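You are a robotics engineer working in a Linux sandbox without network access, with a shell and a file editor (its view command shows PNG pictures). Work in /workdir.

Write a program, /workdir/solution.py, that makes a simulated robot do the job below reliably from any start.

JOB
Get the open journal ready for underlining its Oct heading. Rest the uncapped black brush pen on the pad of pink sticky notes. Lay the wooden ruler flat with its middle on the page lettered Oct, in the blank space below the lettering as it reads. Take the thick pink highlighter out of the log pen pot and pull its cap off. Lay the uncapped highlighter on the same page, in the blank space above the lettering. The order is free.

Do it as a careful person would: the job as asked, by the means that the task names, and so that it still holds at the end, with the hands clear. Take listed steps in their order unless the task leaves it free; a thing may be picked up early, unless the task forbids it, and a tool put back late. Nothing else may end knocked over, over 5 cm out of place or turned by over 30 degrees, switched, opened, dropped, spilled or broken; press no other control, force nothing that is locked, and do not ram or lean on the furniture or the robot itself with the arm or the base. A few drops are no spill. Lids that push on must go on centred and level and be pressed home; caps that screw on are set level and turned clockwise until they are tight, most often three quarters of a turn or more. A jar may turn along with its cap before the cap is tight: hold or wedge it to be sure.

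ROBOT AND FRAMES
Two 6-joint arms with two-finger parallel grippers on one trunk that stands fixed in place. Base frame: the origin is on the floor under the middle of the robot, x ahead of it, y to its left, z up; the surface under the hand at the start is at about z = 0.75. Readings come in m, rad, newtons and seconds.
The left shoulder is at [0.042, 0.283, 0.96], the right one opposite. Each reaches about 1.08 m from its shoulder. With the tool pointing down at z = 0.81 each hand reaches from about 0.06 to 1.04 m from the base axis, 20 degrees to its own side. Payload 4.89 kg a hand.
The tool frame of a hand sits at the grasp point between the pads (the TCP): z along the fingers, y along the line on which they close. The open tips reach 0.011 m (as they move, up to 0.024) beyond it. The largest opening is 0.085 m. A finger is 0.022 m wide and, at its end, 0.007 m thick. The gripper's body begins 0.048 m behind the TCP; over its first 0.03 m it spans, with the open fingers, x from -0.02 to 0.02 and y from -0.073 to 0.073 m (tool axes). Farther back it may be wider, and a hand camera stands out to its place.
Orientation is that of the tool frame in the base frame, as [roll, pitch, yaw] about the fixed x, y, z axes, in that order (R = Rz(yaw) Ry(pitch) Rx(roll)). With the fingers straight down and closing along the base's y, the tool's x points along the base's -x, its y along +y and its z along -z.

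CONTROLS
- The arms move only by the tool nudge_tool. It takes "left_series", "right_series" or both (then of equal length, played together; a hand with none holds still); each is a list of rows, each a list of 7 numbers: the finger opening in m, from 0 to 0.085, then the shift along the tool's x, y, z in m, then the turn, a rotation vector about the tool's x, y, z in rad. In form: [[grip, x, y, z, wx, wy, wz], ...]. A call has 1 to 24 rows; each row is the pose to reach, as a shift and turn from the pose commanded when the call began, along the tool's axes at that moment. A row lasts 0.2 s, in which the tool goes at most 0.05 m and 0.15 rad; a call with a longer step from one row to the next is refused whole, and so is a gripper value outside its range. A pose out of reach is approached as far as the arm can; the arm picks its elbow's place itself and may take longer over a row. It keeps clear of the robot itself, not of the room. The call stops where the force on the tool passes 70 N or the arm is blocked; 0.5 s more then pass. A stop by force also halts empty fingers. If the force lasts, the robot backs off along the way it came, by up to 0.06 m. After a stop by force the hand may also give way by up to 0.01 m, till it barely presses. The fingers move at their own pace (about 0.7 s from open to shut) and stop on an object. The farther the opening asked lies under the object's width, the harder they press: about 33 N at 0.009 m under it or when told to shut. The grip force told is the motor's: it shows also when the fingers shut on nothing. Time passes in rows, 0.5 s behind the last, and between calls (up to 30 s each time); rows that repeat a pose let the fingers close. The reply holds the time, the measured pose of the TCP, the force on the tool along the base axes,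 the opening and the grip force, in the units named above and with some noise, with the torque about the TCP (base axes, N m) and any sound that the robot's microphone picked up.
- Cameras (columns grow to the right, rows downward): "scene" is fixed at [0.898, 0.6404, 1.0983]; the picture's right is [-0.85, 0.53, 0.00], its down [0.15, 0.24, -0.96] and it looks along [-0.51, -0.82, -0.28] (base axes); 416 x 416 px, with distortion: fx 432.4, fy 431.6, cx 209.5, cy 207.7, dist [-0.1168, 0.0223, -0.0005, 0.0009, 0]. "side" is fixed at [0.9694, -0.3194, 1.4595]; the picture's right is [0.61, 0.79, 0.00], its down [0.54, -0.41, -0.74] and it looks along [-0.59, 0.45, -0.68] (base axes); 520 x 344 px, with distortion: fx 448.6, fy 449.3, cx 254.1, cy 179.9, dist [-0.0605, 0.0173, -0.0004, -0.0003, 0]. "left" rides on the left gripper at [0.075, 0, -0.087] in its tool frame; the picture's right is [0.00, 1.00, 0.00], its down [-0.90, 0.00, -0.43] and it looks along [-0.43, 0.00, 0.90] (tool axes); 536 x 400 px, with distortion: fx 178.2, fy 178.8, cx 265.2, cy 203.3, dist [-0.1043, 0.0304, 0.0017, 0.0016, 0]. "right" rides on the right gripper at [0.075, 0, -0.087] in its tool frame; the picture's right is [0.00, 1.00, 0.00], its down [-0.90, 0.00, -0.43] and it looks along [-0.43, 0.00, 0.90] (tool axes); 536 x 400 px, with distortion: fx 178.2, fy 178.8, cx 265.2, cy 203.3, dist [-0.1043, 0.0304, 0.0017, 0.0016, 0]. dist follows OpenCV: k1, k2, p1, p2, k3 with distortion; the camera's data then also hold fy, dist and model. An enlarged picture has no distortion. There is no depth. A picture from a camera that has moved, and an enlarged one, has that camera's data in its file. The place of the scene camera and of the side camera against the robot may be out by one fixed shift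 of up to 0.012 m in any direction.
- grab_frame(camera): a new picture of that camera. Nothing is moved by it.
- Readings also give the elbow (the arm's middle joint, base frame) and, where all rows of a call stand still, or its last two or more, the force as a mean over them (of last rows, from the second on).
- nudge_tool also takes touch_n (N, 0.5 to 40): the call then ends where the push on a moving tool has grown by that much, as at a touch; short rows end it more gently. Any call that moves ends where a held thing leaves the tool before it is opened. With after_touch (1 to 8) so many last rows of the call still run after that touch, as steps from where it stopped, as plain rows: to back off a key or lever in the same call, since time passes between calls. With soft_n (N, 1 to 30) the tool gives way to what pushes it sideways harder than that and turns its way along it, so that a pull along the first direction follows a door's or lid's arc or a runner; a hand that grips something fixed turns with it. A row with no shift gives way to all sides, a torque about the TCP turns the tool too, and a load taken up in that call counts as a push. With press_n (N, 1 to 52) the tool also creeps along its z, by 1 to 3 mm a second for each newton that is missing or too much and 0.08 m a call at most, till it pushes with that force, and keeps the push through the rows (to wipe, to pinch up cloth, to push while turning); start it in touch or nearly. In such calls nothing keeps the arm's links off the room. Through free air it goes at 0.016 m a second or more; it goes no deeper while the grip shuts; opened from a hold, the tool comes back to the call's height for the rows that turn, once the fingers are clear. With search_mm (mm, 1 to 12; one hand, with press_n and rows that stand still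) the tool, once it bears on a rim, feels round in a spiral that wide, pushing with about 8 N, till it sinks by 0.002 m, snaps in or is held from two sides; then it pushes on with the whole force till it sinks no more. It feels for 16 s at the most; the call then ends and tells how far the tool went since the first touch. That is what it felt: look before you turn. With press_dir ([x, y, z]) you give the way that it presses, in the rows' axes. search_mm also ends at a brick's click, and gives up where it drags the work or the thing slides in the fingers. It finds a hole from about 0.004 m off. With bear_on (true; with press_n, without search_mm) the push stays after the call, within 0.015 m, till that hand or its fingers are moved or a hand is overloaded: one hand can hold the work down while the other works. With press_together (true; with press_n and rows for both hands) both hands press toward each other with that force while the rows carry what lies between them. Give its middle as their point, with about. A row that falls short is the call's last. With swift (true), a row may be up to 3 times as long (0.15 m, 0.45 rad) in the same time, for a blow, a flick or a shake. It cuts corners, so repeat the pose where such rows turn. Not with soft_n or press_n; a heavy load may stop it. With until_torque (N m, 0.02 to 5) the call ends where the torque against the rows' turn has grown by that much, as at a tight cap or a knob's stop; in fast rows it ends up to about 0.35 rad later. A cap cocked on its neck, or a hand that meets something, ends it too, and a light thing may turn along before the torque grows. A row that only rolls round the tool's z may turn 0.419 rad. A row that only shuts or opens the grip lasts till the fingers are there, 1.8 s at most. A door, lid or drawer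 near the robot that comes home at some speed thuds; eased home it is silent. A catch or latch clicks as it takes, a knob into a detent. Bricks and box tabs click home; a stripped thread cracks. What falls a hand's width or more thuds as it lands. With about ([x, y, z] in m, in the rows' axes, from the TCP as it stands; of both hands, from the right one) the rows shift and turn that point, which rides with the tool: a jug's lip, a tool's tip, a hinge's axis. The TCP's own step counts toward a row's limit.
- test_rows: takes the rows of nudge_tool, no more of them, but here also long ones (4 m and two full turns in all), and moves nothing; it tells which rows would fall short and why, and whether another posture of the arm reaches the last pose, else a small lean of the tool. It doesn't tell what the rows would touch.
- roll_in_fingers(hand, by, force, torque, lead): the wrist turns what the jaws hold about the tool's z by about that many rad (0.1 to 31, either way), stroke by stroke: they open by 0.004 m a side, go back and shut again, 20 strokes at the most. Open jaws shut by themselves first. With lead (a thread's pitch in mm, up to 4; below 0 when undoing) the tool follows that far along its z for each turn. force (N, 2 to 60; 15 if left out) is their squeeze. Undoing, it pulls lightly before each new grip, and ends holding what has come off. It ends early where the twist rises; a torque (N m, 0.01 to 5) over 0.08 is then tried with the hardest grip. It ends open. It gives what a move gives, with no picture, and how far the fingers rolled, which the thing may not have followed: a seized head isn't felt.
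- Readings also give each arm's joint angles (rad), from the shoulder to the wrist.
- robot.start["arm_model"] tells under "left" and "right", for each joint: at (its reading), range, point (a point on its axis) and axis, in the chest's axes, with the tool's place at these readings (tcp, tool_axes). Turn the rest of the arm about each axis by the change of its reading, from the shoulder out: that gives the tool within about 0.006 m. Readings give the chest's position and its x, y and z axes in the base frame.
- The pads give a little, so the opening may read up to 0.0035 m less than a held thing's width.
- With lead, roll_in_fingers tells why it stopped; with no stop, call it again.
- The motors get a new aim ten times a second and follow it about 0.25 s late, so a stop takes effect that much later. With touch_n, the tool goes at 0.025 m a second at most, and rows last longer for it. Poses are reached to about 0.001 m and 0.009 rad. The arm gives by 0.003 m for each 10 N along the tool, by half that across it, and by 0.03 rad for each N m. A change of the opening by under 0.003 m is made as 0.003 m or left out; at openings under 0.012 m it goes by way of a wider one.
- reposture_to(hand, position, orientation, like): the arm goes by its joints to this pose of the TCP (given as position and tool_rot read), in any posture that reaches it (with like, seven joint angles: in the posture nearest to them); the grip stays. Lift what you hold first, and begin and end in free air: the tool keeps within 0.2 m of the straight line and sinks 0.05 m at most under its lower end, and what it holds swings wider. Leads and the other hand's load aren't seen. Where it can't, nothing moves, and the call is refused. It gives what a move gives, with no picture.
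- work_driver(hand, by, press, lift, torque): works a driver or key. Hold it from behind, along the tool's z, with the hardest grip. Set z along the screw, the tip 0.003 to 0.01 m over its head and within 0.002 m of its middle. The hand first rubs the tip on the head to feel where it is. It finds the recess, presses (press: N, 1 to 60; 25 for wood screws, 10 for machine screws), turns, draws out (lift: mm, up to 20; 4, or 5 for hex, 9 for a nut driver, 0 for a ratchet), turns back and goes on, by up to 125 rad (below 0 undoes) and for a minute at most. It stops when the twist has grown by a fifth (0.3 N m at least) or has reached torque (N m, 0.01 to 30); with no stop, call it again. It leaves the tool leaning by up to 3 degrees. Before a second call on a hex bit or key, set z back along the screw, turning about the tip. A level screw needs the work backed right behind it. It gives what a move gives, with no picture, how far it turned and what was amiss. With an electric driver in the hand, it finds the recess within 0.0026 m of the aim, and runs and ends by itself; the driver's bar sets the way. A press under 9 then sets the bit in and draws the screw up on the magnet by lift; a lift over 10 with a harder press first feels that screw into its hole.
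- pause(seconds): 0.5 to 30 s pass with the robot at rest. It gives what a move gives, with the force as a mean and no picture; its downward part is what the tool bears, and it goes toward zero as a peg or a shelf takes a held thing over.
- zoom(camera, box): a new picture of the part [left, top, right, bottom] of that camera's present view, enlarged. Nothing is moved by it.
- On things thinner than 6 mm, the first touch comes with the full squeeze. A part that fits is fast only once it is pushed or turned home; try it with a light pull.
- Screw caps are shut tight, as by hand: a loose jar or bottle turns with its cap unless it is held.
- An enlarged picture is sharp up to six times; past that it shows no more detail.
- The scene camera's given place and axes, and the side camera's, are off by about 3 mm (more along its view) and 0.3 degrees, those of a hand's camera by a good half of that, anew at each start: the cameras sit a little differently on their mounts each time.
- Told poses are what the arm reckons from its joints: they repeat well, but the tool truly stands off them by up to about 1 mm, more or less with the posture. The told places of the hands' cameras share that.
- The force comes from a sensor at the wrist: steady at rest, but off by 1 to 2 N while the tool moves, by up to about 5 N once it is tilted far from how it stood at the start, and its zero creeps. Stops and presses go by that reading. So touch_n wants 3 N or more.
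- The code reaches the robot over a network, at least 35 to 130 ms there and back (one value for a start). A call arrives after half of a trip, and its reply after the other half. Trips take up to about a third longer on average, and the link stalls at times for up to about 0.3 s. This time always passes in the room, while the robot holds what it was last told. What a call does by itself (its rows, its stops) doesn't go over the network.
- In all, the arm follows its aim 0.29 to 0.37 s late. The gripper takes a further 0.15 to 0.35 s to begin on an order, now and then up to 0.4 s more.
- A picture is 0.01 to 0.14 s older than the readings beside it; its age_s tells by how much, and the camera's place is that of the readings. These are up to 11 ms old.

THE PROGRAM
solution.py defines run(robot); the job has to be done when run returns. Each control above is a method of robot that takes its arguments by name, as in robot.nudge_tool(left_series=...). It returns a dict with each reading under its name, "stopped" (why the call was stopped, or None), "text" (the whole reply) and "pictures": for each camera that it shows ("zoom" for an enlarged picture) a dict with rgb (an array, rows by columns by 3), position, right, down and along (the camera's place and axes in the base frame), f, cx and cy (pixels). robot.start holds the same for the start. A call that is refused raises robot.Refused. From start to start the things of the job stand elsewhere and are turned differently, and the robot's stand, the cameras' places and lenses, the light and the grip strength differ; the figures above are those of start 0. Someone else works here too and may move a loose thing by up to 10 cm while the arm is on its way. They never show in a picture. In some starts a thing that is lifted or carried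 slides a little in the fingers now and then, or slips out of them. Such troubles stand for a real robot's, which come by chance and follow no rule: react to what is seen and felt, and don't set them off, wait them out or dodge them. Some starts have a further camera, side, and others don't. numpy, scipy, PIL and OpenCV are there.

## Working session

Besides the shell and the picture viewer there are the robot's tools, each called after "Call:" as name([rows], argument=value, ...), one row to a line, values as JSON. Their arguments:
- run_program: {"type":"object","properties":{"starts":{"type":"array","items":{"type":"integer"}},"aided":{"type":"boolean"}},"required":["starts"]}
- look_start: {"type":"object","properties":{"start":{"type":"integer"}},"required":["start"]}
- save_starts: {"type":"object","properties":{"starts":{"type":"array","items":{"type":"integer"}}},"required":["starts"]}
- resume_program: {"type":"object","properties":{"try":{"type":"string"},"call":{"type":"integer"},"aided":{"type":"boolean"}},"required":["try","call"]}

Start 0 reads:
time: 0.0
left_position: [0.5142, 0.2233, 1.1082]
left_tool_rot: [3.142, 0.0, -3.142]
left_force: [0.0, 0.0, 0.0]
left_moment: [0.0, 0.0, 0.0]
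left_gripper_width: 0.0851
left_gripper_force: 0.1
left_joint angles: [0.134, -0.033, 0.0, 1.693, 1.658, 1.571, 0.134]
left_elbow: [0.045, 0.415, 1.3849]
right_position: [0.514, -0.2234, 1.0901]
right_tool_rot: [3.14, 0.0, 3.14]
right_force: [0.0, 0.0, 0.0]
right_moment: [0.0, 0.0, 0.0]
right_gripper_width: 0.0851
right_gripper_force: 0.0
right_joint angles: [0.134, -0.028, 0.0, 1.733, 1.705, 1.569, 0.134]
right_elbow: [0.0469, -0.415, 1.385]
chest position: [0.0001, -0.0, 0.96]
chest axes: [[1.0, -0.0002, 0.0], [0.0002, 1.0, 0.0], [0.0, 0.0, 1.0]]
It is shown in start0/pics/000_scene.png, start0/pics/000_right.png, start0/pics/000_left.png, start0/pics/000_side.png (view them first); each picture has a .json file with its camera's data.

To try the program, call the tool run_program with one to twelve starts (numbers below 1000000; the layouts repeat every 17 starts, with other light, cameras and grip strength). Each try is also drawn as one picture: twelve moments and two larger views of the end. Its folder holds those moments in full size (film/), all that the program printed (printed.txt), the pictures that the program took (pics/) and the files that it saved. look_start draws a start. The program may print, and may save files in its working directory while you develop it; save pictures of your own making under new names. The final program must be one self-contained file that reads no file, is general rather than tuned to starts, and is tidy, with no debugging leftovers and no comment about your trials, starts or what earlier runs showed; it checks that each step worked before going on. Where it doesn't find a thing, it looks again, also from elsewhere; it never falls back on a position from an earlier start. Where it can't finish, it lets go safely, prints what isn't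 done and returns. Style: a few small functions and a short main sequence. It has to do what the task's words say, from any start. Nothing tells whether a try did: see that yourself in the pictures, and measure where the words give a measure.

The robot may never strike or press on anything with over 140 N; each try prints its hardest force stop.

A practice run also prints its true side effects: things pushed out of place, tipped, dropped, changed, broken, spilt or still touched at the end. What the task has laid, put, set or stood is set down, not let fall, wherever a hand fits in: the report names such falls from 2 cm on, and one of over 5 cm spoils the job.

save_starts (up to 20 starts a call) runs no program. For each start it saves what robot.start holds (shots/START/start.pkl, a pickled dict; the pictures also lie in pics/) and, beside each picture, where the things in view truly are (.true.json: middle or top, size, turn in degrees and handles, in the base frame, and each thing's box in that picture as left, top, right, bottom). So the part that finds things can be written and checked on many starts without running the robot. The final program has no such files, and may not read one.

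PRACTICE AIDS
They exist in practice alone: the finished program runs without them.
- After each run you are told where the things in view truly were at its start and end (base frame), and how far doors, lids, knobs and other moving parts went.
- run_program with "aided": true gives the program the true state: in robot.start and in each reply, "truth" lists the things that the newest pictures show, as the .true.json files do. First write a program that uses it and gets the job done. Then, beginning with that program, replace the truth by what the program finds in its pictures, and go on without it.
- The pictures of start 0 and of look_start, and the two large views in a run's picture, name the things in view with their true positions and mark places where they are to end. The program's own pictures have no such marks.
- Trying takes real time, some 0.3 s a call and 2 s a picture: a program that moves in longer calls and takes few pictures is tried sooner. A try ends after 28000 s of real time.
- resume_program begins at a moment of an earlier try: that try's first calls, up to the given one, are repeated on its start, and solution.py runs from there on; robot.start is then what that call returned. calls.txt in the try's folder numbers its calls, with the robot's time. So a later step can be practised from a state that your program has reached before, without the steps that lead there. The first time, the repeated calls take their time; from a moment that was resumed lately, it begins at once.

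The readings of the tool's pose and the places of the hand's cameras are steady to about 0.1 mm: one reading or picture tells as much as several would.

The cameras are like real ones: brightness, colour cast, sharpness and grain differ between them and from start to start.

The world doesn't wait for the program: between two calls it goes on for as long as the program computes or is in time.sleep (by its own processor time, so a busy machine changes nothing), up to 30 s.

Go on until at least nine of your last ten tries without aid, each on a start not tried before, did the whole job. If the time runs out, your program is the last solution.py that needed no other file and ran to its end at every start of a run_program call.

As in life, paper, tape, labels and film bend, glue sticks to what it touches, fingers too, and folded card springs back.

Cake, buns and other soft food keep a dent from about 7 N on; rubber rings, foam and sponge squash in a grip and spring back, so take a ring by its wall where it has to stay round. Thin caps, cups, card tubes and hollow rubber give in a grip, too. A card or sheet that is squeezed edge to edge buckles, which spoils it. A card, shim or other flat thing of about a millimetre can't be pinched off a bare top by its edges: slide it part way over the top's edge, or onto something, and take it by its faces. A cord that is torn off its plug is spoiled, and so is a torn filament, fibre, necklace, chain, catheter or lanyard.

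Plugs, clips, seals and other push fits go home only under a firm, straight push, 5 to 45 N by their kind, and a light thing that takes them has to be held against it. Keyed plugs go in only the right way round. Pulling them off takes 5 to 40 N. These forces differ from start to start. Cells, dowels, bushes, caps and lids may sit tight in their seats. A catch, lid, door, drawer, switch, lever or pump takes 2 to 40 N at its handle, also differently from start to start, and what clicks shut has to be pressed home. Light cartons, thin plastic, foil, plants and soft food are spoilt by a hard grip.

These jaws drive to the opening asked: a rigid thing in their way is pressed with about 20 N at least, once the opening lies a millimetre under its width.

```bash
cd /workdir; ls -laR . | head -50; cat start0/pics/*.json; nproc; free -g; python3 -c "import cv2,numpy,scipy;print(cv2.__version__,numpy.__version__,scipy.__version__)"; pip list 2>/dev/null
```

```text
.:
total 16
drwxr-xr-x  4 agent agent 4096 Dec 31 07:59 .
drwxr-xr-x 22 root  root  4096 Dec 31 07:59 ..
drwxr-xr-x  2 agent agent 4096 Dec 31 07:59 pics
drwxr-xr-x  3 agent agent 4096 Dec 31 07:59 start0

./pics:
total 8
drwxr-xr-x 2 agent agent 4096 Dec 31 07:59 .
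drwxr-xr-x 4 agent agent 4096 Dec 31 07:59 ..

./start0:
total 12
drwxr-xr-x 3 agent agent 4096 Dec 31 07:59 .
drwxr-xr-x 4 agent agent 4096 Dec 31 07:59 ..
drwxr-xr-x 2 agent agent 4096 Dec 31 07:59 pics

./start0/pics:
total 1128
drwxr-xr-x 2 agent agent   4096 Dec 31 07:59 .
drwxr-xr-x 3 agent agent   4096 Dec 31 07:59 ..
-rw-r--r-- 1 agent agent    272 Jan  1  1970 000_left.json
-rw-r--r-- 1 agent agent 273316 Jan  1  1970 000_left.png
-rw-r--r-- 1 agent agent    274 Jan  1  1970 000_right.json
-rw-r--r-- 1 agent agent 274627 Jan  1  1970 000_right.png
-rw-r--r-- 1 agent agent    276 Jan  1  1970 000_scene.json
-rw-r--r-- 1 agent agent 288498 Jan  1  1970 000_scene.png
-rw-r--r-- 1 agent agent    277 Jan  1  1970 000_side.json
-rw-r--r-- 1 agent agent 283332 Jan  1  1970 000_side.png
{"position": [0.4394, 0.2224, 1.1953], "right": [-0.0004, 1.0, -0.0003], "down": [0.9029, 0.0005, 0.4298], "along": [0.4298, -0.0, -0.9029], "f": 178.2, "cx": 265.2, "cy": 203.3, "fy": 178.8, "dist": [-0.1043, 0.0304, 0.0017, 0.0016, 0], "model": "radial", "age_s": 0.067}{"position": [0.4395, -0.2239, 1.1773], "right": [0.0004, 1.0, 0.0005], "down": [0.9026, -0.0006, 0.4306], "along": [0.4306, 0.0004, -0.9026], "f": 178.2, "cx": 265.2, "cy": 203.3, "fy": 178.8, "dist": [-0.1043, 0.0304, 0.0017, 0.0016, 0], "model": "radial", "age_s": 0.088}{"position": [0.898, 0.6404, 1.0983], "right": [-0.8501, 0.5266, 0.0], "down": [0.1467, 0.2369, -0.9604], "along": [-0.5057, -0.8165, -0.2786], "f": 432.4, "cx": 209.5, "cy": 207.7, "fy": 431.6, "dist": [-0.1168, 0.0223, -0.0005, 0.0009, 0], "model": "radial", "age_s": 0.083}{"position": [0.9694, -0.3194, 1.4595], "right": [0.6077, 0.7942, 0.0], "down": [0.5365, -0.4105, -0.7373], "along": [-0.5856, 0.448, -0.6756], "f": 448.6, "cx": 254.1, "cy": 179.9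, "fy": 449.3, "dist": [-0.0605, 0.0173, -0.0004, -0.0003, 0], "model": "radial", "age_s": 0.094}2
               total        used        free      shared  buff/cache   available
Mem:               3           0           3           0           0           3
Swap:              0           0           0
4.12.0 2.3.5 1.16.1
```

View /workdir/start0/pics/000_scene.png

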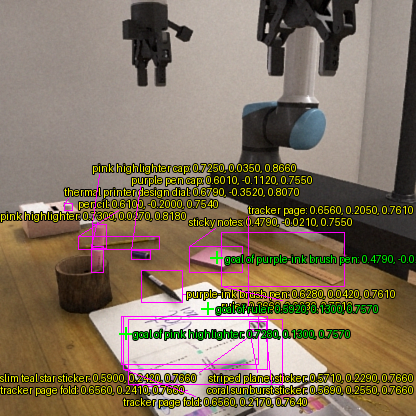

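View /workdir/start0/pics/000_right.png

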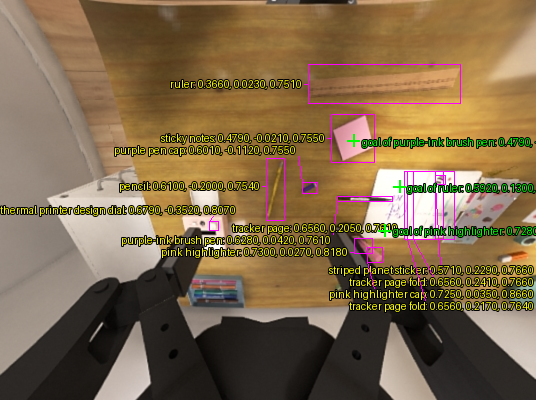

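View /workdir/start0/pics/000_left.png

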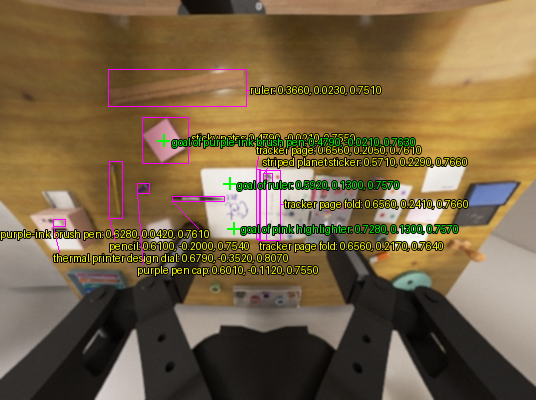

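View /workdir/start0/pics/000_side.png

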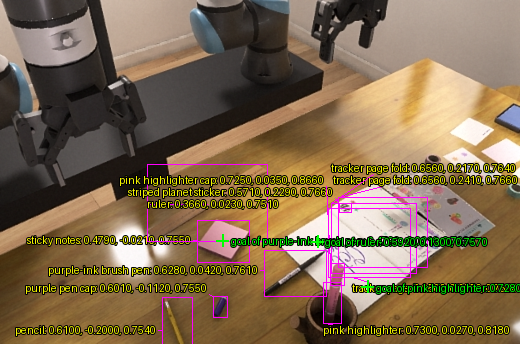

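Call:
save_starts(starts=[0,1,2,3,4,5,6,7,8,9,10,11,12,13,14,15,16])

```text
shots/0: start.pkl, pics/000_scene.true.json, pics/000_right.true.json, pics/000_left.true.json, pics/000_side.true.json
shots/1: start.pkl, pics/000_scene.true.json, pics/000_right.true.json, pics/000_left.true.json, pics/000_side.true.json
shots/2: start.pkl, pics/000_scene.true.json, pics/000_right.true.json, pics/000_left.true.json, pics/000_side.true.json
shots/3: start.pkl, pics/000_scene.true.json, pics/000_right.true.json, pics/000_left.true.json, pics/000_side.true.json
shots/4: start.pkl, pics/000_scene.true.json, pics/000_right.true.json, pics/000_left.true.json, pics/000_side.true.json
shots/5: start.pkl, pics/000_scene.true.json, pics/000_right.true.json, pics/000_left.true.json, pics/000_side.true.json
shots/6: start.pkl, pics/000_scene.true.json, pics/000_right.true.json, pics/000_left.true.json, pics/000_side.true.json
shots/7: start.pkl, pics/000_scene.true.json, pics/000_right.true.json, pics/000_left.true.json, pics/000_side.true.json
shots/8: start.pkl, pics/000_scene.true.json, pics/000_right.true.json, pics/000_left.true.json, pics/000_side.true.json
shots/9: start.pkl, pics/000_scene.true.json, pics/000_right.true.json, pics/000_left.true.json, pics/000_side.true.json
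shots/10: start.pkl, pics/000_scene.true.json, pics/000_right.true.json, pics/000_left.true.json, pics/000_side.true.json
shots/11: start.pkl, pics/000_scene.true.json, pics/000_right.true.json, pics/000_left.true.json, pics/000_side.true.json
shots/12: start.pkl, pics/000_scene.true.json, pics/000_right.true.json, pics/000_left.true.json, pics/000_side.true.json
shots/13: start.pkl, pics/000_scene.true.json, pics/000_right.true.json, pics/000_left.true.json, pics/000_side.true.json
shots/14: start.pkl, pics/000_scene.true.json, pics/000_right.true.json, pics/000_left.true.json, pics/000_side.true.json
shots/15: start.pkl, pics/000_scene.true.json, pics/000_right.true.json, pics/000_left.true.json, pics/000_side.true.json
shots/16: start.pkl, pics/000_scene.true.json, pics/000_right.true.json, pics/000_left.true.json, pics/000_side.true.json
```

```bash
cd /workdir; ls shots/0/pics; cat shots/0/pics/000_right.true.json; echo; python3 -c "
import pickle
d=pickle.load(open('shots/0/start.pkl','rb'))
for k,v in d.items():
    if k=='pictures':
        for c,p in v.items(): print(c,{a:(b if a!='rgb' else b.shape) for a,b in p.items()})
    else: print(k,v)
"
```

```text
000_left.json
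000_left.png
000_left.true.json
000_right.json
000_right.png
000_right.true.json
000_scene.json
000_scene.png
000_scene.true.json
000_side.json
000_side.png
000_side.true.json
{"time_s": 0.0, "things": [{"name": "purple-ink brush pen", "centre": [0.628, 0.042, 0.761], "size": [0.011, 0.011, 0.15], "yaw": -1.0, "tilt": 86, "foot_top_z": [0.749, 0.773], "box": [337, 196, 392, 201]}, {"name": "sticky notes", "centre": [0.479, -0.021, 0.755], "size": [0.076, 0.076, 0.01], "yaw": 26.0, "tilt": 0, "foot_top_z": [0.75, 0.76], "box": [331, 114, 374, 162]}, {"name": "ruler", "centre": [0.366, 0.023, 0.751], "size": [0.312, 0.034, 0.003], "yaw": -85.0, "tilt": 0, "foot_top_z": [0.75, 0.753], "box": [308, 64, 460, 103]}, {"name": "october page foot space", "top": [0.592, 0.13, 0.757], "size": [0.124, 0.072], "yaw": -90.0}, {"name": "pink highlighter", "centre": [0.73, 0.027, 0.818], "size": [0.016, 0.016, 0.118], "yaw": 77.0, "tilt": 10, "foot_top_z": [0.757, 0.878], "box": [354, 238, 372, 253]}, {"name": "october page heading space", "top": [0.728, 0.13, 0.757], "size": [0.124, 0.056], "yaw": -90.0}, {"name": "striped planet sticker", "centre": [0.571, 0.229, 0.766], "size": [0.024, 0.025, 0.0], "yaw": -90.0, "tilt": 3, "foot_top_z": [0.766, 0.767], "box": [435, 175, 445, 184]}, {"name": "coral sunburst sticker", "centre": [0.569, 0.255, 0.766], "size": [0.015, 0.016, 0.0], "yaw": -90.0, "tilt": 4, "foot_top_z": [0.765, 0.766]}, {"name": "pencil", "centre": [0.61, -0.2, 0.754], "size": [0.172, 0.008, 0.008], "yaw": -12.0, "tilt": 0, "foot_top_z": [0.75, 0.758], "box": [266, 158, 284, 220]}, {"name": "slim teal star sticker", "centre": [0.59, 0.242, 0.766], "size": [0.013, 0.015, 0.0], "yaw": -90.0, "tilt": 2, "foot_top_z": [0.766, 0.767]}, {"name": "thermal printer design dial", "centre":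 [0.679, -0.352, 0.807], "handles": [[0.679, -0.352, 0.808]], "moves": "turns", "axis": [0.0, 0.0, -1.0], "pivot": [0.679, -0.352, 0.802], "now": -0.0, "shut_open": [-45.0, 45.0], "box": [209, 221, 218, 230]}, {"name": "purple pen cap", "centre": [0.601, -0.112, 0.755], "size": [0.013, 0.012, 0.037], "yaw": 32.0, "tilt": 90, "foot_top_z": [0.746, 0.764], "box": [302, 182, 317, 193]}, {"name": "tracker page fold", "centre": [0.656, 0.241, 0.766], "moves": "turns", "axis": [1.0, 0.0, 0.0], "pivot": [0.655, 0.226, 0.766], "now": -0.6, "shut_open": [0.0, 60.0], "box": [413, 171, 454, 239]}, {"name": "pink highlighter cap", "centre": [0.725, 0.035, 0.866], "size": [0.019, 0.017, 0.032], "yaw": 77.0, "tilt": 10, "foot_top_z": [0.848, 0.884], "box": [367, 247, 382, 262]}, {"name": "tracker page fold", "centre": [0.656, 0.217, 0.764], "moves": "turns", "axis": [1.0, 0.0, 0.0], "pivot": [0.655, 0.208, 0.763], "now": 0.0, "shut_open": [0.0, 60.0], "box": [407, 171, 443, 239]}, {"name": "tracker page", "centre": [0.656, 0.205, 0.761], "moves": "turns", "axis": [1.0, 0.0, 0.0], "pivot": [0.655, 0.2, 0.757], "now": -0.3, "shut_open": [0.0, 124.0], "box": [404, 171, 435, 239]}]}
stopped None
text time: 0.0
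left_position: [0.5142, 0.2233, 1.1082]
left_tool_rot: [3.142, 0.0, -3.142]
left_force: [0.0, 0.0, 0.0]
left_moment: [0.0, 0.0, 0.0]
left_gripper_width: 0.0851
left_gripper_force: 0.1
left_joint angles: [0.134, -0.033, 0.0, 1.693, 1.658, 1.571, 0.134]
left_elbow: [0.045, 0.415, 1.3849]
right_position: [0.514, -0.2234, 1.0901]
right_tool_rot: [3.14, 0.0, 3.14]
right_force: [0.0, 0.0, 0.0]
right_moment: [0.0, 0.0, 0.0]
right_gripper_width: 0.0851
right_gripper_force: 0.0
right_joint angles: [0.134, -0.028, 0.0, 1.733, 1.705, 1.569, 0.134]
right_elbow: [0.0469, -0.415, 1.385]
chest position: [0.0001, -0.0, 0.96]
chest axes: [[1.0, -0.0002, 0.0], [0.0002, 1.0, 0.0], [0.0, 0.0, 1.0]]
time 0.0
left_position [0.5142, 0.2233, 1.1082]
left_tool_rot [3.142, 0.0, -3.142]
left_force [0.0, 0.0, 0.0]
left_moment [0.0, 0.0, 0.0]
left_gripper_width 0.0851
left_gripper_force 0.1
left_joint angles [0.134, -0.033, 0.0, 1.693, 1.658, 1.571, 0.134]
left_elbow [0.045, 0.415, 1.3849]
right_position [0.514, -0.2234, 1.0901]
right_tool_rot [3.14, 0.0, 3.14]
right_force [0.0, 0.0, 0.0]
right_moment [0.0, 0.0, 0.0]
right_gripper_width 0.0851
right_gripper_force 0.0
right_joint angles [0.134, -0.028, 0.0, 1.733, 1.705, 1.569, 0.134]
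right_elbow [0.0469, -0.415, 1.385]
chest position [0.0001, -0.0, 0.96]
chest axes [[1.0, -0.0002, 0.0], [0.0002, 1.0, 0.0], [0.0, 0.0, 1.0]]
scene {'position': array([0.898 , 0.6404, 1.0983]), 'right': array([-0.8501,  0.5266,  0.    ]), 'down': array([ 0.1467,  0.2369, -0.9604]), 'along': array([-0.5057, -0.8165, -0.2786]), 'f': 432.4, 'cx': 209.5, 'cy': 207.7, 'fy': 431.6, 'dist': array([-0.1168,  0.0223, -0.0005,  0.0009,  0.    ]), 'model': 'radial', 'age_s': 0.083, 'rgb': (416, 416, 3)}
right {'position': array([ 0.4395, -0.2239,  1.1773]), 'right': array([4.e-04, 1.e+00, 5.e-04]), 'down': array([ 9.026e-01, -6.000e-04,  4.306e-01]), 'along': array([ 4.306e-01,  4.000e-04, -9.026e-01]), 'f': 178.2, 'cx': 265.2, 'cy': 203.3, 'fy': 178.8, 'dist': array([-0.1043,  0.0304,  0.0017,  0.0016,  0.    ]), 'model': 'radial', 'age_s': 0.088, 'rgb': (400, 536, 3)}
left {'position': array([0.4394, 0.2224, 1.1953]), 'right': array([-4.e-04,  1.e+00, -3.e-04]), 'down': array([9.029e-01, 5.000e-04, 4.298e-01]), 'along': array([ 0.4298, -0.    , -0.9029]), 'f': 178.2, 'cx': 265.2, 'cy': 203.3, 'fy': 178.8, 'dist': array([-0.1043,  0.0304,  0.0017,  0.0016,  0.    ]), 'model': 'radial', 'age_s': 0.067, 'rgb': (400, 536, 3)}
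side {'position': array([ 0.9694, -0.3194,  1.4595]), 'right': array([0.6077, 0.7942, 0.    ]), 'down': array([ 0.5365, -0.4105, -0.7373]), 'along': array([-0.5856,  0.448 , -0.6756]), 'f': 448.6, 'cx': 254.1, 'cy': 179.9, 'fy': 449.3, 'dist': array([-0.0605,  0.0173, -0.0004, -0.0003,  0.    ]), 'model': 'radial', 'age_s': 0.094, 'rgb': (344, 520, 3)}
arm_model {'left': {'at': [0.13439, -0.03299, 0.0, 1.69227, 1.65876, 1.5708, 0.13439], 'range': [[-2.96706, 2.96706], [-1.65806, 1.95477], [0.0, 0.0], [0.03491, 2.86234], [-1.15192, 4.76475], [-2.96706, 2.96706], [-3.05433, 3.05433]], 'point': [[0.06, 0.42, 0.0], [0.0415, 0.2832, 0.0], [0.0415, 0.2832, 0.0], [0.0452, 0.4149, 0.4248], [0.4321, 0.3626, 0.3902], [0.4151, 0.2368, 0.3902], [0.5141, 0.2234, 0.2901]], 'axis': [[0.0, 0.0, -1.0], [0.134, 0.991, 0.0], [0.0, 0.0, 0.0], [0.134, 0.991, 0.0], [-0.134, -0.991, 0.0], [0.991, -0.134, -0.0005], [0.0004, -0.0001, 1.0]], 'slides': [False, False, False, False, False, False, False], 'tcp': [0.5141, 0.2234, 0.1481], 'tool_axes': [[-1.0, 0.0001, 0.0004], [0.0001, 1.0, 0.0001], [-0.0004, 0.0001, -1.0]]}, 'right': {'at': [0.13422, -0.02845, 0.0, 1.73381, 1.70588, 1.56957, 0.13491], 'range': [[-2.96706, 2.96706], [-1.65806, 1.95477], [0.0, 0.0], [0.03491, 2.86234], [-1.15192, 4.76475], [-2.96706, 2.96706], [-3.05433, 3.05433]], 'point': [[0.06, -0.42, 0.0], [0.0415, -0.2832, 0.0], [0.0415, -0.2832, 0.0], [0.0471, -0.4147, 0.4248], [0.4321, -0.3627, 0.3722], [0.4151, -0.2369, 0.3722], [0.5142, -0.2234, 0.2723]], 'axis': [[0.0, 0.0, 1.0], [-0.1338, 0.991, 0.0], [0.0, 0.0, 0.0], [-0.1338, 0.991, 0.0], [0.1338, -0.991, 0.0], [-0.991, -0.1338, -0.0005], [0.0003, 0.0012, -1.0]], 'slides': [False, False, False, False, False, False, False], 'tcp': [0.5143, -0.2232, 0.1302], 'tool_axes': [[-1.0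, 0.0008, -0.0003], [0.0008, 1.0, 0.0012], [0.0003, 0.0012, -1.0]]}}
```

```bash
cd /workdir; mkdir -p dev; cat > dev/truth.py <<'E'
import json,glob,pickle
def truth(s):
    T={}
    for f in sorted(glob.glob(f'/workdir/shots/{s}/pics/*.true.json')):
        for t in json.load(open(f))['things']:
            T.setdefault(t['name'],t)
    return T
def start(s): return pickle.load(open(f'/workdir/shots/{s}/start.pkl','rb'))
E
cd dev; python3 -c "
from truth import *
for s in range(17):
    T=truth(s); d=start(s)
    print('==',s,d['left_position'],d['right_position'],d['chest position'],d['pictures']['scene']['position'],d['pictures'].get('side',{}).get('position'), [ (p['rgb'].shape[:2],p['f']) for p in d['pictures'].values()])
    for n,t in sorted(T.items()):
        if 'sticker' in n or 'tracker' in n or 'dial' in n: continue
        print('  ',n,t.get('centre',t.get('top')),t.get('size'),t.get('yaw'),t.get('tilt'),t.get('foot_top_z'))
"
python3 -c "
from PIL import Image
import numpy as np
for k,rng in enumerate([range(0,6),range(6,12),range(12,17)]):
    W=Image.new('RGB',(536*4,400*3))
    for i,s in enumerate(rng):
        for j,c in enumerate(['right','left']):
            W.paste(Image.open(f'../shots/{s}/pics/000_{c}.png'),(536*(j+2*(i%2)),400*(i//2)))
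    W.save(f'm{k}.png')
"
```

```text
== 0 [0.5142, 0.2233, 1.1082] [0.514, -0.2234, 1.0901] [0.0001, -0.0, 0.96] [0.898  0.6404 1.0983] [ 0.9694 -0.3194  1.4595] [((416, 416), 432.4), ((400, 536), 178.2), ((400, 536), 178.2), ((344, 520), 448.6)]
   october page foot space [0.592, 0.13, 0.757] [0.124, 0.072] -90.0 None None
   october page heading space [0.728, 0.13, 0.757] [0.124, 0.056] -90.0 None None
   pencil [0.61, -0.2, 0.754] [0.172, 0.008, 0.008] -12.0 0 [0.75, 0.758]
   pink highlighter [0.73, 0.027, 0.818] [0.016, 0.016, 0.118] 77.0 10 [0.757, 0.878]
   pink highlighter cap [0.725, 0.035, 0.866] [0.019, 0.017, 0.032] 77.0 10 [0.848, 0.884]
   purple pen cap [0.601, -0.112, 0.755] [0.013, 0.012, 0.037] 32.0 90 [0.746, 0.764]
   purple-ink brush pen [0.628, 0.042, 0.761] [0.011, 0.011, 0.15] -1.0 86 [0.749, 0.773]
   ruler [0.366, 0.023, 0.751] [0.312, 0.034, 0.003] -85.0 0 [0.75, 0.753]
   sticky notes [0.479, -0.021, 0.755] [0.076, 0.076, 0.01] 26.0 0 [0.75, 0.76]
== 1 [0.6117, 0.2988, 1.0354] [0.6174, -0.2483, 1.038] [0.0, 0.0001, 0.9601] [ 0.0763 -0.6748  1.1687] [0.8021 0.5382 1.6019] [((416, 416), 412.4), ((400, 536), 178.2), ((400, 536), 178.2), ((344, 520), 448.6)]
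   gold tassel [0.603, 0.345, 0.751] [0.068, 0.02, 0.002] -70.0 0 [0.75, 0.752]
   october page foot space [0.642, 0.08, 0.757] [0.124, 0.072] -90.0 None None
   october page heading space [0.778, 0.08, 0.757] [0.124, 0.056] -90.0 None None
   pencil [0.66, -0.25, 0.754] [0.172, 0.008, 0.008] -12.0 0 [0.75, 0.758]
   pink highlighter [0.78, -0.023, 0.818] [0.016, 0.016, 0.118] 77.0 10 [0.757, 0.878]
   purple-ink brush pen [0.678, -0.008, 0.761] [0.011, 0.011, 0.15] -1.0 86 [0.749, 0.773]
   ruler [0.412, 0.266, 0.751] [0.312, 0.034, 0.003] -164.0 0 [0.75, 0.753]
   sticky notes [0.538, -0.153, 0.755] [0.076, 0.076, 0.01] -12.0 0 [0.75, 0.76]
== 2 [0.5056, 0.2422, 1.1012] [0.6756, -0.2154, 1.027] [0.0001, 0.0, 0.9602] [ 0.2525 -0.6794  1.1741] [0.5007 0.7754 1.3529] [((416, 416), 350.4), ((400, 536), 178.2), ((400, 536), 178.2), ((344, 520), 371.1)]
   gold tassel [0.553, 0.345, 0.751] [0.068, 0.02, 0.002] -70.0 0 [0.75, 0.752]
   log pen pot [0.748, -0.052, 0.782] [0.103, 0.083, 0.064] -90.0 0 [0.75, 0.814]
   october page foot space [0.592, 0.08, 0.757] [0.124, 0.072] -90.0 None None
   october page heading space [0.728, 0.08, 0.757] [0.124, 0.056] -90.0 None None
   pencil [0.61, -0.25, 0.754] [0.172, 0.008, 0.008] -12.0 0 [0.75, 0.758]
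   pink highlighter [0.73, -0.023, 0.818] [0.016, 0.016, 0.118] 77.0 10 [0.757, 0.878]
   pink highlighter cap [0.725, -0.015, 0.866] [0.019, 0.017, 0.032] 77.0 10 [0.848, 0.884]
   print key [0.677, -0.43, 0.802] None None None None
   purple pen cap [0.601, -0.162, 0.755] [0.013, 0.012, 0.037] 32.0 90 [0.746, 0.764]
   purple-ink brush pen [0.628, -0.008, 0.761] [0.011, 0.011, 0.15] -1.0 86 [0.749, 0.773]
   ruler [0.342, 0.201, 0.751] [0.312, 0.034, 0.003] -85.0 0 [0.75, 0.753]
   sticky notes [0.441, -0.129, 0.755] [0.076, 0.076, 0.01] -113.0 0 [0.75, 0.76]
   thermal printer [0.692, -0.43, 0.778] [0.104, 0.172, 0.057] -90.0 0 [0.75, 0.807]
   thermal printer lid [0.749, -0.43, 0.805] None None None None
== 3 [0.5922, 0.2457, 1.0661] [0.5241, -0.199, 1.0593] [-0.0, -0.0001, 0.9599] [0.7611 0.8947 1.2696] [ 0.7335 -0.56    1.6402] [((416, 416), 376.2), ((400, 536), 178.2), ((400, 536), 178.2), ((344, 520), 437.6)]
   journal cover [0.655, 0.223, 0.753] None None None None
   october page foot space [0.592, 0.08, 0.757] [0.124, 0.072] -90.0 None None
   october page heading space [0.728, 0.08, 0.757] [0.124, 0.056] -90.0 None None
   pencil [0.61, -0.25, 0.754] [0.172, 0.008, 0.008] -12.0 0 [0.75, 0.758]
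   pink highlighter [0.73, -0.022, 0.818] [0.016, 0.016, 0.118] 77.0 10 [0.757, 0.878]
   purple pen cap [0.601, -0.162, 0.755] [0.013, 0.012, 0.037] 32.0 90 [0.746, 0.764]
   purple-ink brush pen [0.628, -0.008, 0.761] [0.011, 0.011, 0.15] -1.0 86 [0.749, 0.773]
   ruler [0.367, 0.351, 0.751] [0.312, 0.034, 0.003] 119.0 0 [0.75, 0.753]
   sticky notes [0.331, -0.365, 0.755] [0.076, 0.076, 0.01] -14.0 0 [0.75, 0.76]
== 4 [0.5798, 0.1753, 1.0426] [0.6294, -0.2808, 1.1086] [-0.0001, -0.0001, 0.9601] [ 0.1321 -0.8158  1.1101] [ 0.8931 -0.3907  1.5512] [((416, 416), 401.1), ((400, 536), 178.2), ((400, 536), 178.2), ((344, 520), 448.6)]
   journal cover [0.605, 0.223, 0.753] None None None None
   october page [0.605, 0.079, 0.757] None None None None
   october page foot space [0.542, 0.08, 0.757] [0.124, 0.072] -90.0 None None
   october page heading space [0.678, 0.08, 0.757] [0.124, 0.056] -90.0 None None
   pink highlighter [0.68, -0.022, 0.818] [0.016, 0.016, 0.118] 77.0 10 [0.757, 0.878]
   pink highlighter cap [0.675, -0.015, 0.866] [0.019, 0.017, 0.032] 77.0 10 [0.848, 0.884]
   purple-ink brush pen [0.578, -0.008, 0.761] [0.011, 0.011, 0.15] -1.0 86 [0.749, 0.773]
   ruler [0.407, 0.141, 0.751] [0.312, 0.034, 0.003] 86.0 0 [0.75, 0.753]
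   sticky notes [0.401, -0.338, 0.755] [0.076, 0.076, 0.01] 132.0 0 [0.75, 0.76]
== 5 [0.5431, 0.2755, 1.0245] [0.5332, -0.171, 1.1004] [-0.0001, -0.0, 0.96] [ 0.8757 -0.5987  1.2528] [ 0.2778 -0.6341  1.3895] [((416, 416), 331.0), ((400, 536), 178.2), ((400, 536), 178.2), ((344, 520), 423.1)]
   gold tassel [0.603, 0.395, 0.751] [0.068, 0.02, 0.002] -70.0 0 [0.75, 0.752]
   journal cover [0.705, 0.273, 0.753] None None None None
   october page foot space [0.642, 0.13, 0.757] [0.124, 0.072] -90.0 None None
   october page heading space [0.778, 0.13, 0.757] [0.124, 0.056] -90.0 None None
   pink highlighter [0.78, 0.027, 0.818] [0.016, 0.016, 0.118] 77.0 10 [0.757, 0.878]
   purple-ink brush pen [0.678, 0.042, 0.761] [0.011, 0.011, 0.15] -1.0 86 [0.749, 0.773]
   ruler [0.47, 0.119, 0.751] [0.312, 0.034, 0.003] 55.0 0 [0.75, 0.753]
   sticky notes [0.343, -0.089, 0.755] [0.076, 0.076, 0.01] 112.0 0 [0.75, 0.76]
== 6 [0.5222, 0.2033, 1.0753] [0.6486, -0.2189, 1.0641] [-0.0001, -0.0002, 0.96] [0.8458 1.0134 1.369 ] [ 0.026  -0.5728  1.3846] [((416, 416), 494.0), ((400, 536), 178.2), ((400, 536), 178.2), ((344, 520), 446.5)]
   october page foot space [0.592, 0.08, 0.757] [0.124, 0.072] -90.0 None None
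   october page heading space [0.728, 0.08, 0.757] [0.124, 0.056] -90.0 None None
   pencil [0.61, -0.25, 0.754] [0.172, 0.008, 0.008] -12.0 0 [0.75, 0.758]
   pink highlighter [0.73, -0.023, 0.818] [0.016, 0.016, 0.118] 77.0 10 [0.757, 0.878]
   pink highlighter cap [0.725, -0.015, 0.866] [0.019, 0.017, 0.032] 77.0 10 [0.848, 0.884]
   print key [0.677, -0.43, 0.802] None None None None
   purple pen cap [0.601, -0.162, 0.755] [0.013, 0.012, 0.037] 32.0 90 [0.746, 0.764]
   purple-ink brush pen [0.628, -0.008, 0.761] [0.011, 0.011, 0.15] -1.0 86 [0.749, 0.773]
   ruler [0.43, 0.084, 0.751] [0.312, 0.034, 0.003] -89.0 0 [0.75, 0.753]
   sticky notes [0.333, -0.18, 0.755] [0.076, 0.076, 0.01] -140.0 0 [0.75, 0.76]
== 7 [0.6016, 0.2501, 1.0549] [0.6455, -0.1838, 1.0622] [0.0, -0.0, 0.9601] [ 0.2652 -0.818   1.195 ] [0.133  0.6523 1.3644] [((416, 416), 376.6), ((400, 536), 178.2), ((400, 536), 178.2), ((344, 520), 368.9)]
   journal cover [0.655, 0.273, 0.753] None None None None
   october page foot space [0.592, 0.13, 0.757] [0.124, 0.072] -90.0 None None
   october page heading space [0.728, 0.13, 0.757] [0.124, 0.056] -90.0 None None
   pink highlighter [0.73, 0.027, 0.818] [0.016, 0.016, 0.118] 77.0 10 [0.757, 0.878]
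   pink highlighter cap [0.725, 0.035, 0.866] [0.019, 0.017, 0.032] 77.0 10 [0.848, 0.884]
   purple-ink brush pen [0.628, 0.042, 0.761] [0.011, 0.011, 0.15] -1.0 86 [0.749, 0.773]
   ruler [0.402, 0.128, 0.751] [0.312, 0.034, 0.003] -113.0 0 [0.75, 0.753]
   sticky notes [0.384, -0.28, 0.755] [0.076, 0.076, 0.01] 175.0 0 [0.75, 0.76]
== 8 [0.6025, 0.2459, 1.0444] [0.575, -0.2715, 1.0324] [0.0002, -0.0001, 0.9601] [0.2685 0.7887 1.1258] [ 0.7916 -0.3309  1.576 ] [((416, 416), 383.6), ((400, 536), 178.2), ((400, 536), 178.2), ((344, 520), 448.6)]
   journal cover [0.655, 0.223, 0.753] None None None None
   october page foot space [0.592, 0.08, 0.757] [0.124, 0.072] -90.0 None None
   october page heading space [0.728, 0.08, 0.757] [0.124, 0.056] -90.0 None None
   pencil [0.61, -0.25, 0.754] [0.172, 0.008, 0.008] -12.0 0 [0.75, 0.758]
   pink highlighter [0.73, -0.023, 0.818] [0.016, 0.016, 0.118] 77.0 10 [0.757, 0.878]
   purple-ink brush pen [0.628, -0.008, 0.761] [0.011, 0.011, 0.15] -1.0 86 [0.749, 0.773]
   ruler [0.392, 0.165, 0.751] [0.312, 0.034, 0.003] -122.0 0 [0.75, 0.753]
   sticky notes [0.358, -0.04, 0.755] [0.076, 0.076, 0.01] 114.0 0 [0.75, 0.76]
== 9 [0.5288, 0.1875, 1.0611] [0.5337, -0.1706, 1.0973] [0.0001, 0.0, 0.9601] [ 0.1587 -0.7971  1.0718] [0.4166 1.1235 1.6461] [((416, 416), 488.7), ((400, 536), 178.2), ((400, 536), 178.2), ((344, 520), 448.6)]
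   journal cover [0.655, 0.223, 0.753] None None None None
   october page [0.655, 0.079, 0.757] None None None None
   october page foot space [0.592, 0.08, 0.757] [0.124, 0.072] -90.0 None None
   october page heading space [0.728, 0.08, 0.757] [0.124, 0.056] -90.0 None None
   pink highlighter [0.73, -0.023, 0.818] [0.016, 0.016, 0.118] 77.0 10 [0.757, 0.878]
   pink highlighter cap [0.725, -0.015, 0.866] [0.019, 0.017, 0.032] 77.0 10 [0.848, 0.884]
   purple-ink brush pen [0.628, -0.008, 0.761] [0.011, 0.011, 0.15] -1.0 86 [0.749, 0.773]
   ruler [0.364, 0.31, 0.751] [0.312, 0.034, 0.003] 50.0 0 [0.75, 0.753]
   sticky notes [0.321, -0.242, 0.755] [0.076, 0.076, 0.01] -126.0 0 [0.75, 0.76]
== 10 [0.5387, 0.1552, 1.0844] [0.5624, -0.2329, 1.0978] [-0.0, -0.0001, 0.9602] [0.3123 0.8168 1.112 ] [0.685  1.0373 1.5439] [((416, 416), 457.3), ((400, 536), 178.2), ((400, 536), 178.2), ((344, 520), 448.6)]
   gold tassel [0.603, 0.295, 0.751] [0.068, 0.02, 0.002] -70.0 0 [0.75, 0.752]
   october page foot space [0.642, 0.03, 0.757] [0.124, 0.072] -90.0 None None
   october page heading space [0.778, 0.03, 0.757] [0.124, 0.056] -90.0 None None
   pencil [0.66, -0.3, 0.754] [0.172, 0.008, 0.008] -12.0 0 [0.75, 0.758]
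   pink highlighter [0.78, -0.073, 0.818] [0.016, 0.016, 0.118] 77.0 10 [0.757, 0.878]
   pink highlighter cap [0.775, -0.065, 0.866] [0.019, 0.017, 0.032] 77.0 10 [0.848, 0.884]
   purple pen cap [0.651, -0.212, 0.755] [0.013, 0.012, 0.037] 32.0 90 [0.746, 0.764]
   purple-ink brush pen [0.678, -0.058, 0.761] [0.011, 0.011, 0.15] -1.0 86 [0.749, 0.773]
   ruler [0.41, 0.175, 0.751] [0.312, 0.034, 0.003] 150.0 0 [0.75, 0.753]
   sticky notes [0.501, -0.14, 0.755] [0.076, 0.076, 0.01] -104.0 0 [0.75, 0.76]
== 11 [0.5936, 0.2657, 1.0187] [0.612, -0.3355, 1.0376] [-0.0001, -0.0, 0.9601] [-0.2033 -1.0161  1.3501] [ 0.7794 -0.4545  1.6182] [((416, 416), 494.0), ((400, 536), 178.2), ((400, 536), 178.2), ((344, 520), 448.6)]
   journal cover [0.655, 0.223, 0.753] None None None None
   october page foot space [0.592, 0.08, 0.757] [0.124, 0.072] -90.0 None None
   october page heading space [0.728, 0.08, 0.757] [0.124, 0.056] -90.0 None None
   pink highlighter [0.73, -0.023, 0.818] [0.016, 0.016, 0.118] 77.0 10 [0.757, 0.878]
   print key [0.677, -0.43, 0.802] None None None None
   purple-ink brush pen [0.628, -0.008, 0.761] [0.011, 0.011, 0.15] -1.0 86 [0.749, 0.773]
   ruler [0.375, 0.098, 0.751] [0.312, 0.034, 0.003] 128.0 0 [0.75, 0.753]
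   sticky notes [0.325, -0.313, 0.755] [0.076, 0.076, 0.01] -78.0 0 [0.75, 0.76]
== 12 [0.5671, 0.2593, 1.072] [0.5337, -0.1718, 1.0706] [0.0, 0.0, 0.9601] [ 0.1783 -0.7823  1.2768] [0.875  0.4713 1.5   ] [((416, 416), 487.7), ((400, 536), 178.2), ((400, 536), 178.2), ((344, 520), 341.5)]
   journal cover [0.655, 0.323, 0.753] None None None None
   october page [0.655, 0.179, 0.757] None None None None
   october page foot space [0.592, 0.18, 0.757] [0.124, 0.072] -90.0 None None
   october page heading space [0.728, 0.18, 0.757] [0.124, 0.056] -90.0 None None
   pencil [0.61, -0.15, 0.754] [0.172, 0.008, 0.008] -12.0 0 [0.75, 0.758]
   pink highlighter [0.73, 0.078, 0.818] [0.016, 0.016, 0.118] 77.0 10 [0.757, 0.878]
   pink highlighter cap [0.725, 0.085, 0.866] [0.019, 0.017, 0.032] 77.0 10 [0.848, 0.884]
   purple-ink brush pen [0.628, 0.092, 0.761] [0.011, 0.011, 0.15] -1.0 86 [0.749, 0.773]
   ruler [0.349, 0.082, 0.751] [0.312, 0.034, 0.003] 124.0 0 [0.75, 0.753]
   sticky notes [0.279, -0.211, 0.755] [0.076, 0.076, 0.01] -27.0 0 [0.75, 0.76]
== 13 [0.5538, 0.2475, 1.0225] [0.5723, -0.2686, 1.0218] [0.0002, 0.0003, 0.9601] [0.1118 0.7399 1.0893] [ 0.8647 -0.4394  1.6742] [((416, 416), 434.8), ((400, 536), 178.2), ((400, 536), 178.2), ((344, 520), 448.6)]
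   gold tassel [0.553, 0.345, 0.751] [0.068, 0.02, 0.002] -70.0 0 [0.75, 0.752]
   october page foot space [0.592, 0.08, 0.757] [0.124, 0.072] -90.0 None None
   october page heading space [0.728, 0.08, 0.757] [0.124, 0.056] -90.0 None None
   pencil [0.61, -0.25, 0.754] [0.172, 0.008, 0.008] -12.0 0 [0.75, 0.758]
   pink highlighter [0.73, -0.023, 0.818] [0.016, 0.016, 0.118] 77.0 10 [0.757, 0.878]
   purple pen cap [0.601, -0.162, 0.755] [0.013, 0.012, 0.037] 32.0 90 [0.746, 0.764]
   purple-ink brush pen [0.628, -0.008, 0.761] [0.011, 0.011, 0.15] -1.0 86 [0.749, 0.773]
   ruler [0.33, 0.133, 0.751] [0.312, 0.034, 0.003] 52.0 0 [0.75, 0.753]
   sticky notes [0.485, -0.362, 0.755] [0.076, 0.076, 0.01] 72.0 0 [0.75, 0.76]
== 14 [0.5418, 0.1437, 1.1015] [0.5074, -0.3318, 1.0564] [0.0001, -0.0001, 0.96] [0.8206 0.5985 1.223 ] [ 0.9118 -0.4626  1.5337] [((416, 416), 380.6), ((400, 536), 178.2), ((400, 536), 178.2), ((344, 520), 444.6)]
   october page foot space [0.592, 0.03, 0.757] [0.124, 0.072] -90.0 None None
   october page heading space [0.728, 0.03, 0.757] [0.124, 0.056] -90.0 None None
   pencil [0.61, -0.3, 0.754] [0.172, 0.008, 0.008] -12.0 0 [0.75, 0.758]
   pink highlighter [0.73, -0.072, 0.818] [0.016, 0.016, 0.118] 77.0 10 [0.757, 0.878]
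   pink highlighter cap [0.725, -0.065, 0.866] [0.019, 0.017, 0.032] 77.0 10 [0.848, 0.884]
   purple pen cap [0.601, -0.212, 0.755] [0.013, 0.012, 0.037] 32.0 90 [0.746, 0.764]
   purple-ink brush pen [0.628, -0.058, 0.761] [0.011, 0.011, 0.15] -1.0 86 [0.749, 0.773]
   ruler [0.327, 0.064, 0.751] [0.312, 0.034, 0.003] -99.0 0 [0.75, 0.753]
   sticky notes [0.357, -0.365, 0.755] [0.076, 0.076, 0.01] -118.0 0 [0.75, 0.76]
== 15 [0.4732, 0.2998, 1.0984] [0.5247, -0.1983, 1.0421] [0.0002, 0.0001, 0.96] [0.8934 1.1514 1.1489] [0.8138 0.58   1.5157] [((416, 416), 494.0), ((400, 536), 178.2), ((400, 536), 178.2), ((344, 520), 365.5)]
   october page foot space [0.592, 0.18, 0.757] [0.124, 0.072] -90.0 None None
   october page heading space [0.728, 0.18, 0.757] [0.124, 0.056] -90.0 None None
   pencil [0.61, -0.15, 0.754] [0.172, 0.008, 0.008] -12.0 0 [0.75, 0.758]
   pink highlighter [0.73, 0.077, 0.818] [0.016, 0.016, 0.118] 77.0 10 [0.757, 0.878]
   purple pen cap [0.601, -0.062, 0.755] [0.013, 0.012, 0.037] 32.0 90 [0.746, 0.764]
   purple-ink brush pen [0.628, 0.092, 0.761] [0.011, 0.011, 0.15] -1.0 86 [0.749, 0.773]
   ruler [0.379, 0.212, 0.751] [0.312, 0.034, 0.003] -139.0 0 [0.75, 0.753]
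   sticky notes [0.319, -0.251, 0.755] [0.076, 0.076, 0.01] 171.0 0 [0.75, 0.76]
   thermal printer [0.692, -0.33, 0.778] [0.104, 0.172, 0.057] -90.0 0 [0.75, 0.807]
   thermal printer lid [0.749, -0.33, 0.805] None None None None
== 16 [0.5285, 0.1859, 1.102] [0.6913, -0.4068, 1.0196] [0.0002, -0.0001, 0.96] [0.3796 0.7021 1.1156] [0.8691 0.3934 1.4487] [((416, 416), 382.5), ((400, 536), 178.2), ((400, 536), 178.2), ((344, 520), 377.2)]
   october page foot space [0.592, 0.03, 0.757] [0.124, 0.072] -90.0 None None
   october page heading space [0.728, 0.03, 0.757] [0.124, 0.056] -90.0 None None
   pencil [0.61, -0.3, 0.754] [0.172, 0.008, 0.008] -12.0 0 [0.75, 0.758]
   pink highlighter [0.73, -0.073, 0.818] [0.016, 0.016, 0.118] 77.0 10 [0.757, 0.878]
   print key [0.677, -0.48, 0.802] None None None None
   purple pen cap [0.601, -0.212, 0.755] [0.013, 0.012, 0.037] 32.0 90 [0.746, 0.764]
   purple-ink brush pen [0.628, -0.058, 0.761] [0.011, 0.011, 0.15] -1.0 86 [0.749, 0.773]
   ruler [0.36, -0.041, 0.751] [0.312, 0.034, 0.003] 34.0 0 [0.75, 0.753]
   sticky notes [0.378, -0.26, 0.755] [0.076, 0.076, 0.01] 100.0 0 [0.75, 0.76]
   thermal printer [0.692, -0.48, 0.778] [0.104, 0.172, 0.057] -90.0 0 [0.75, 0.807]
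   thermal printer lid [0.749, -0.48, 0.805] None None None None
```

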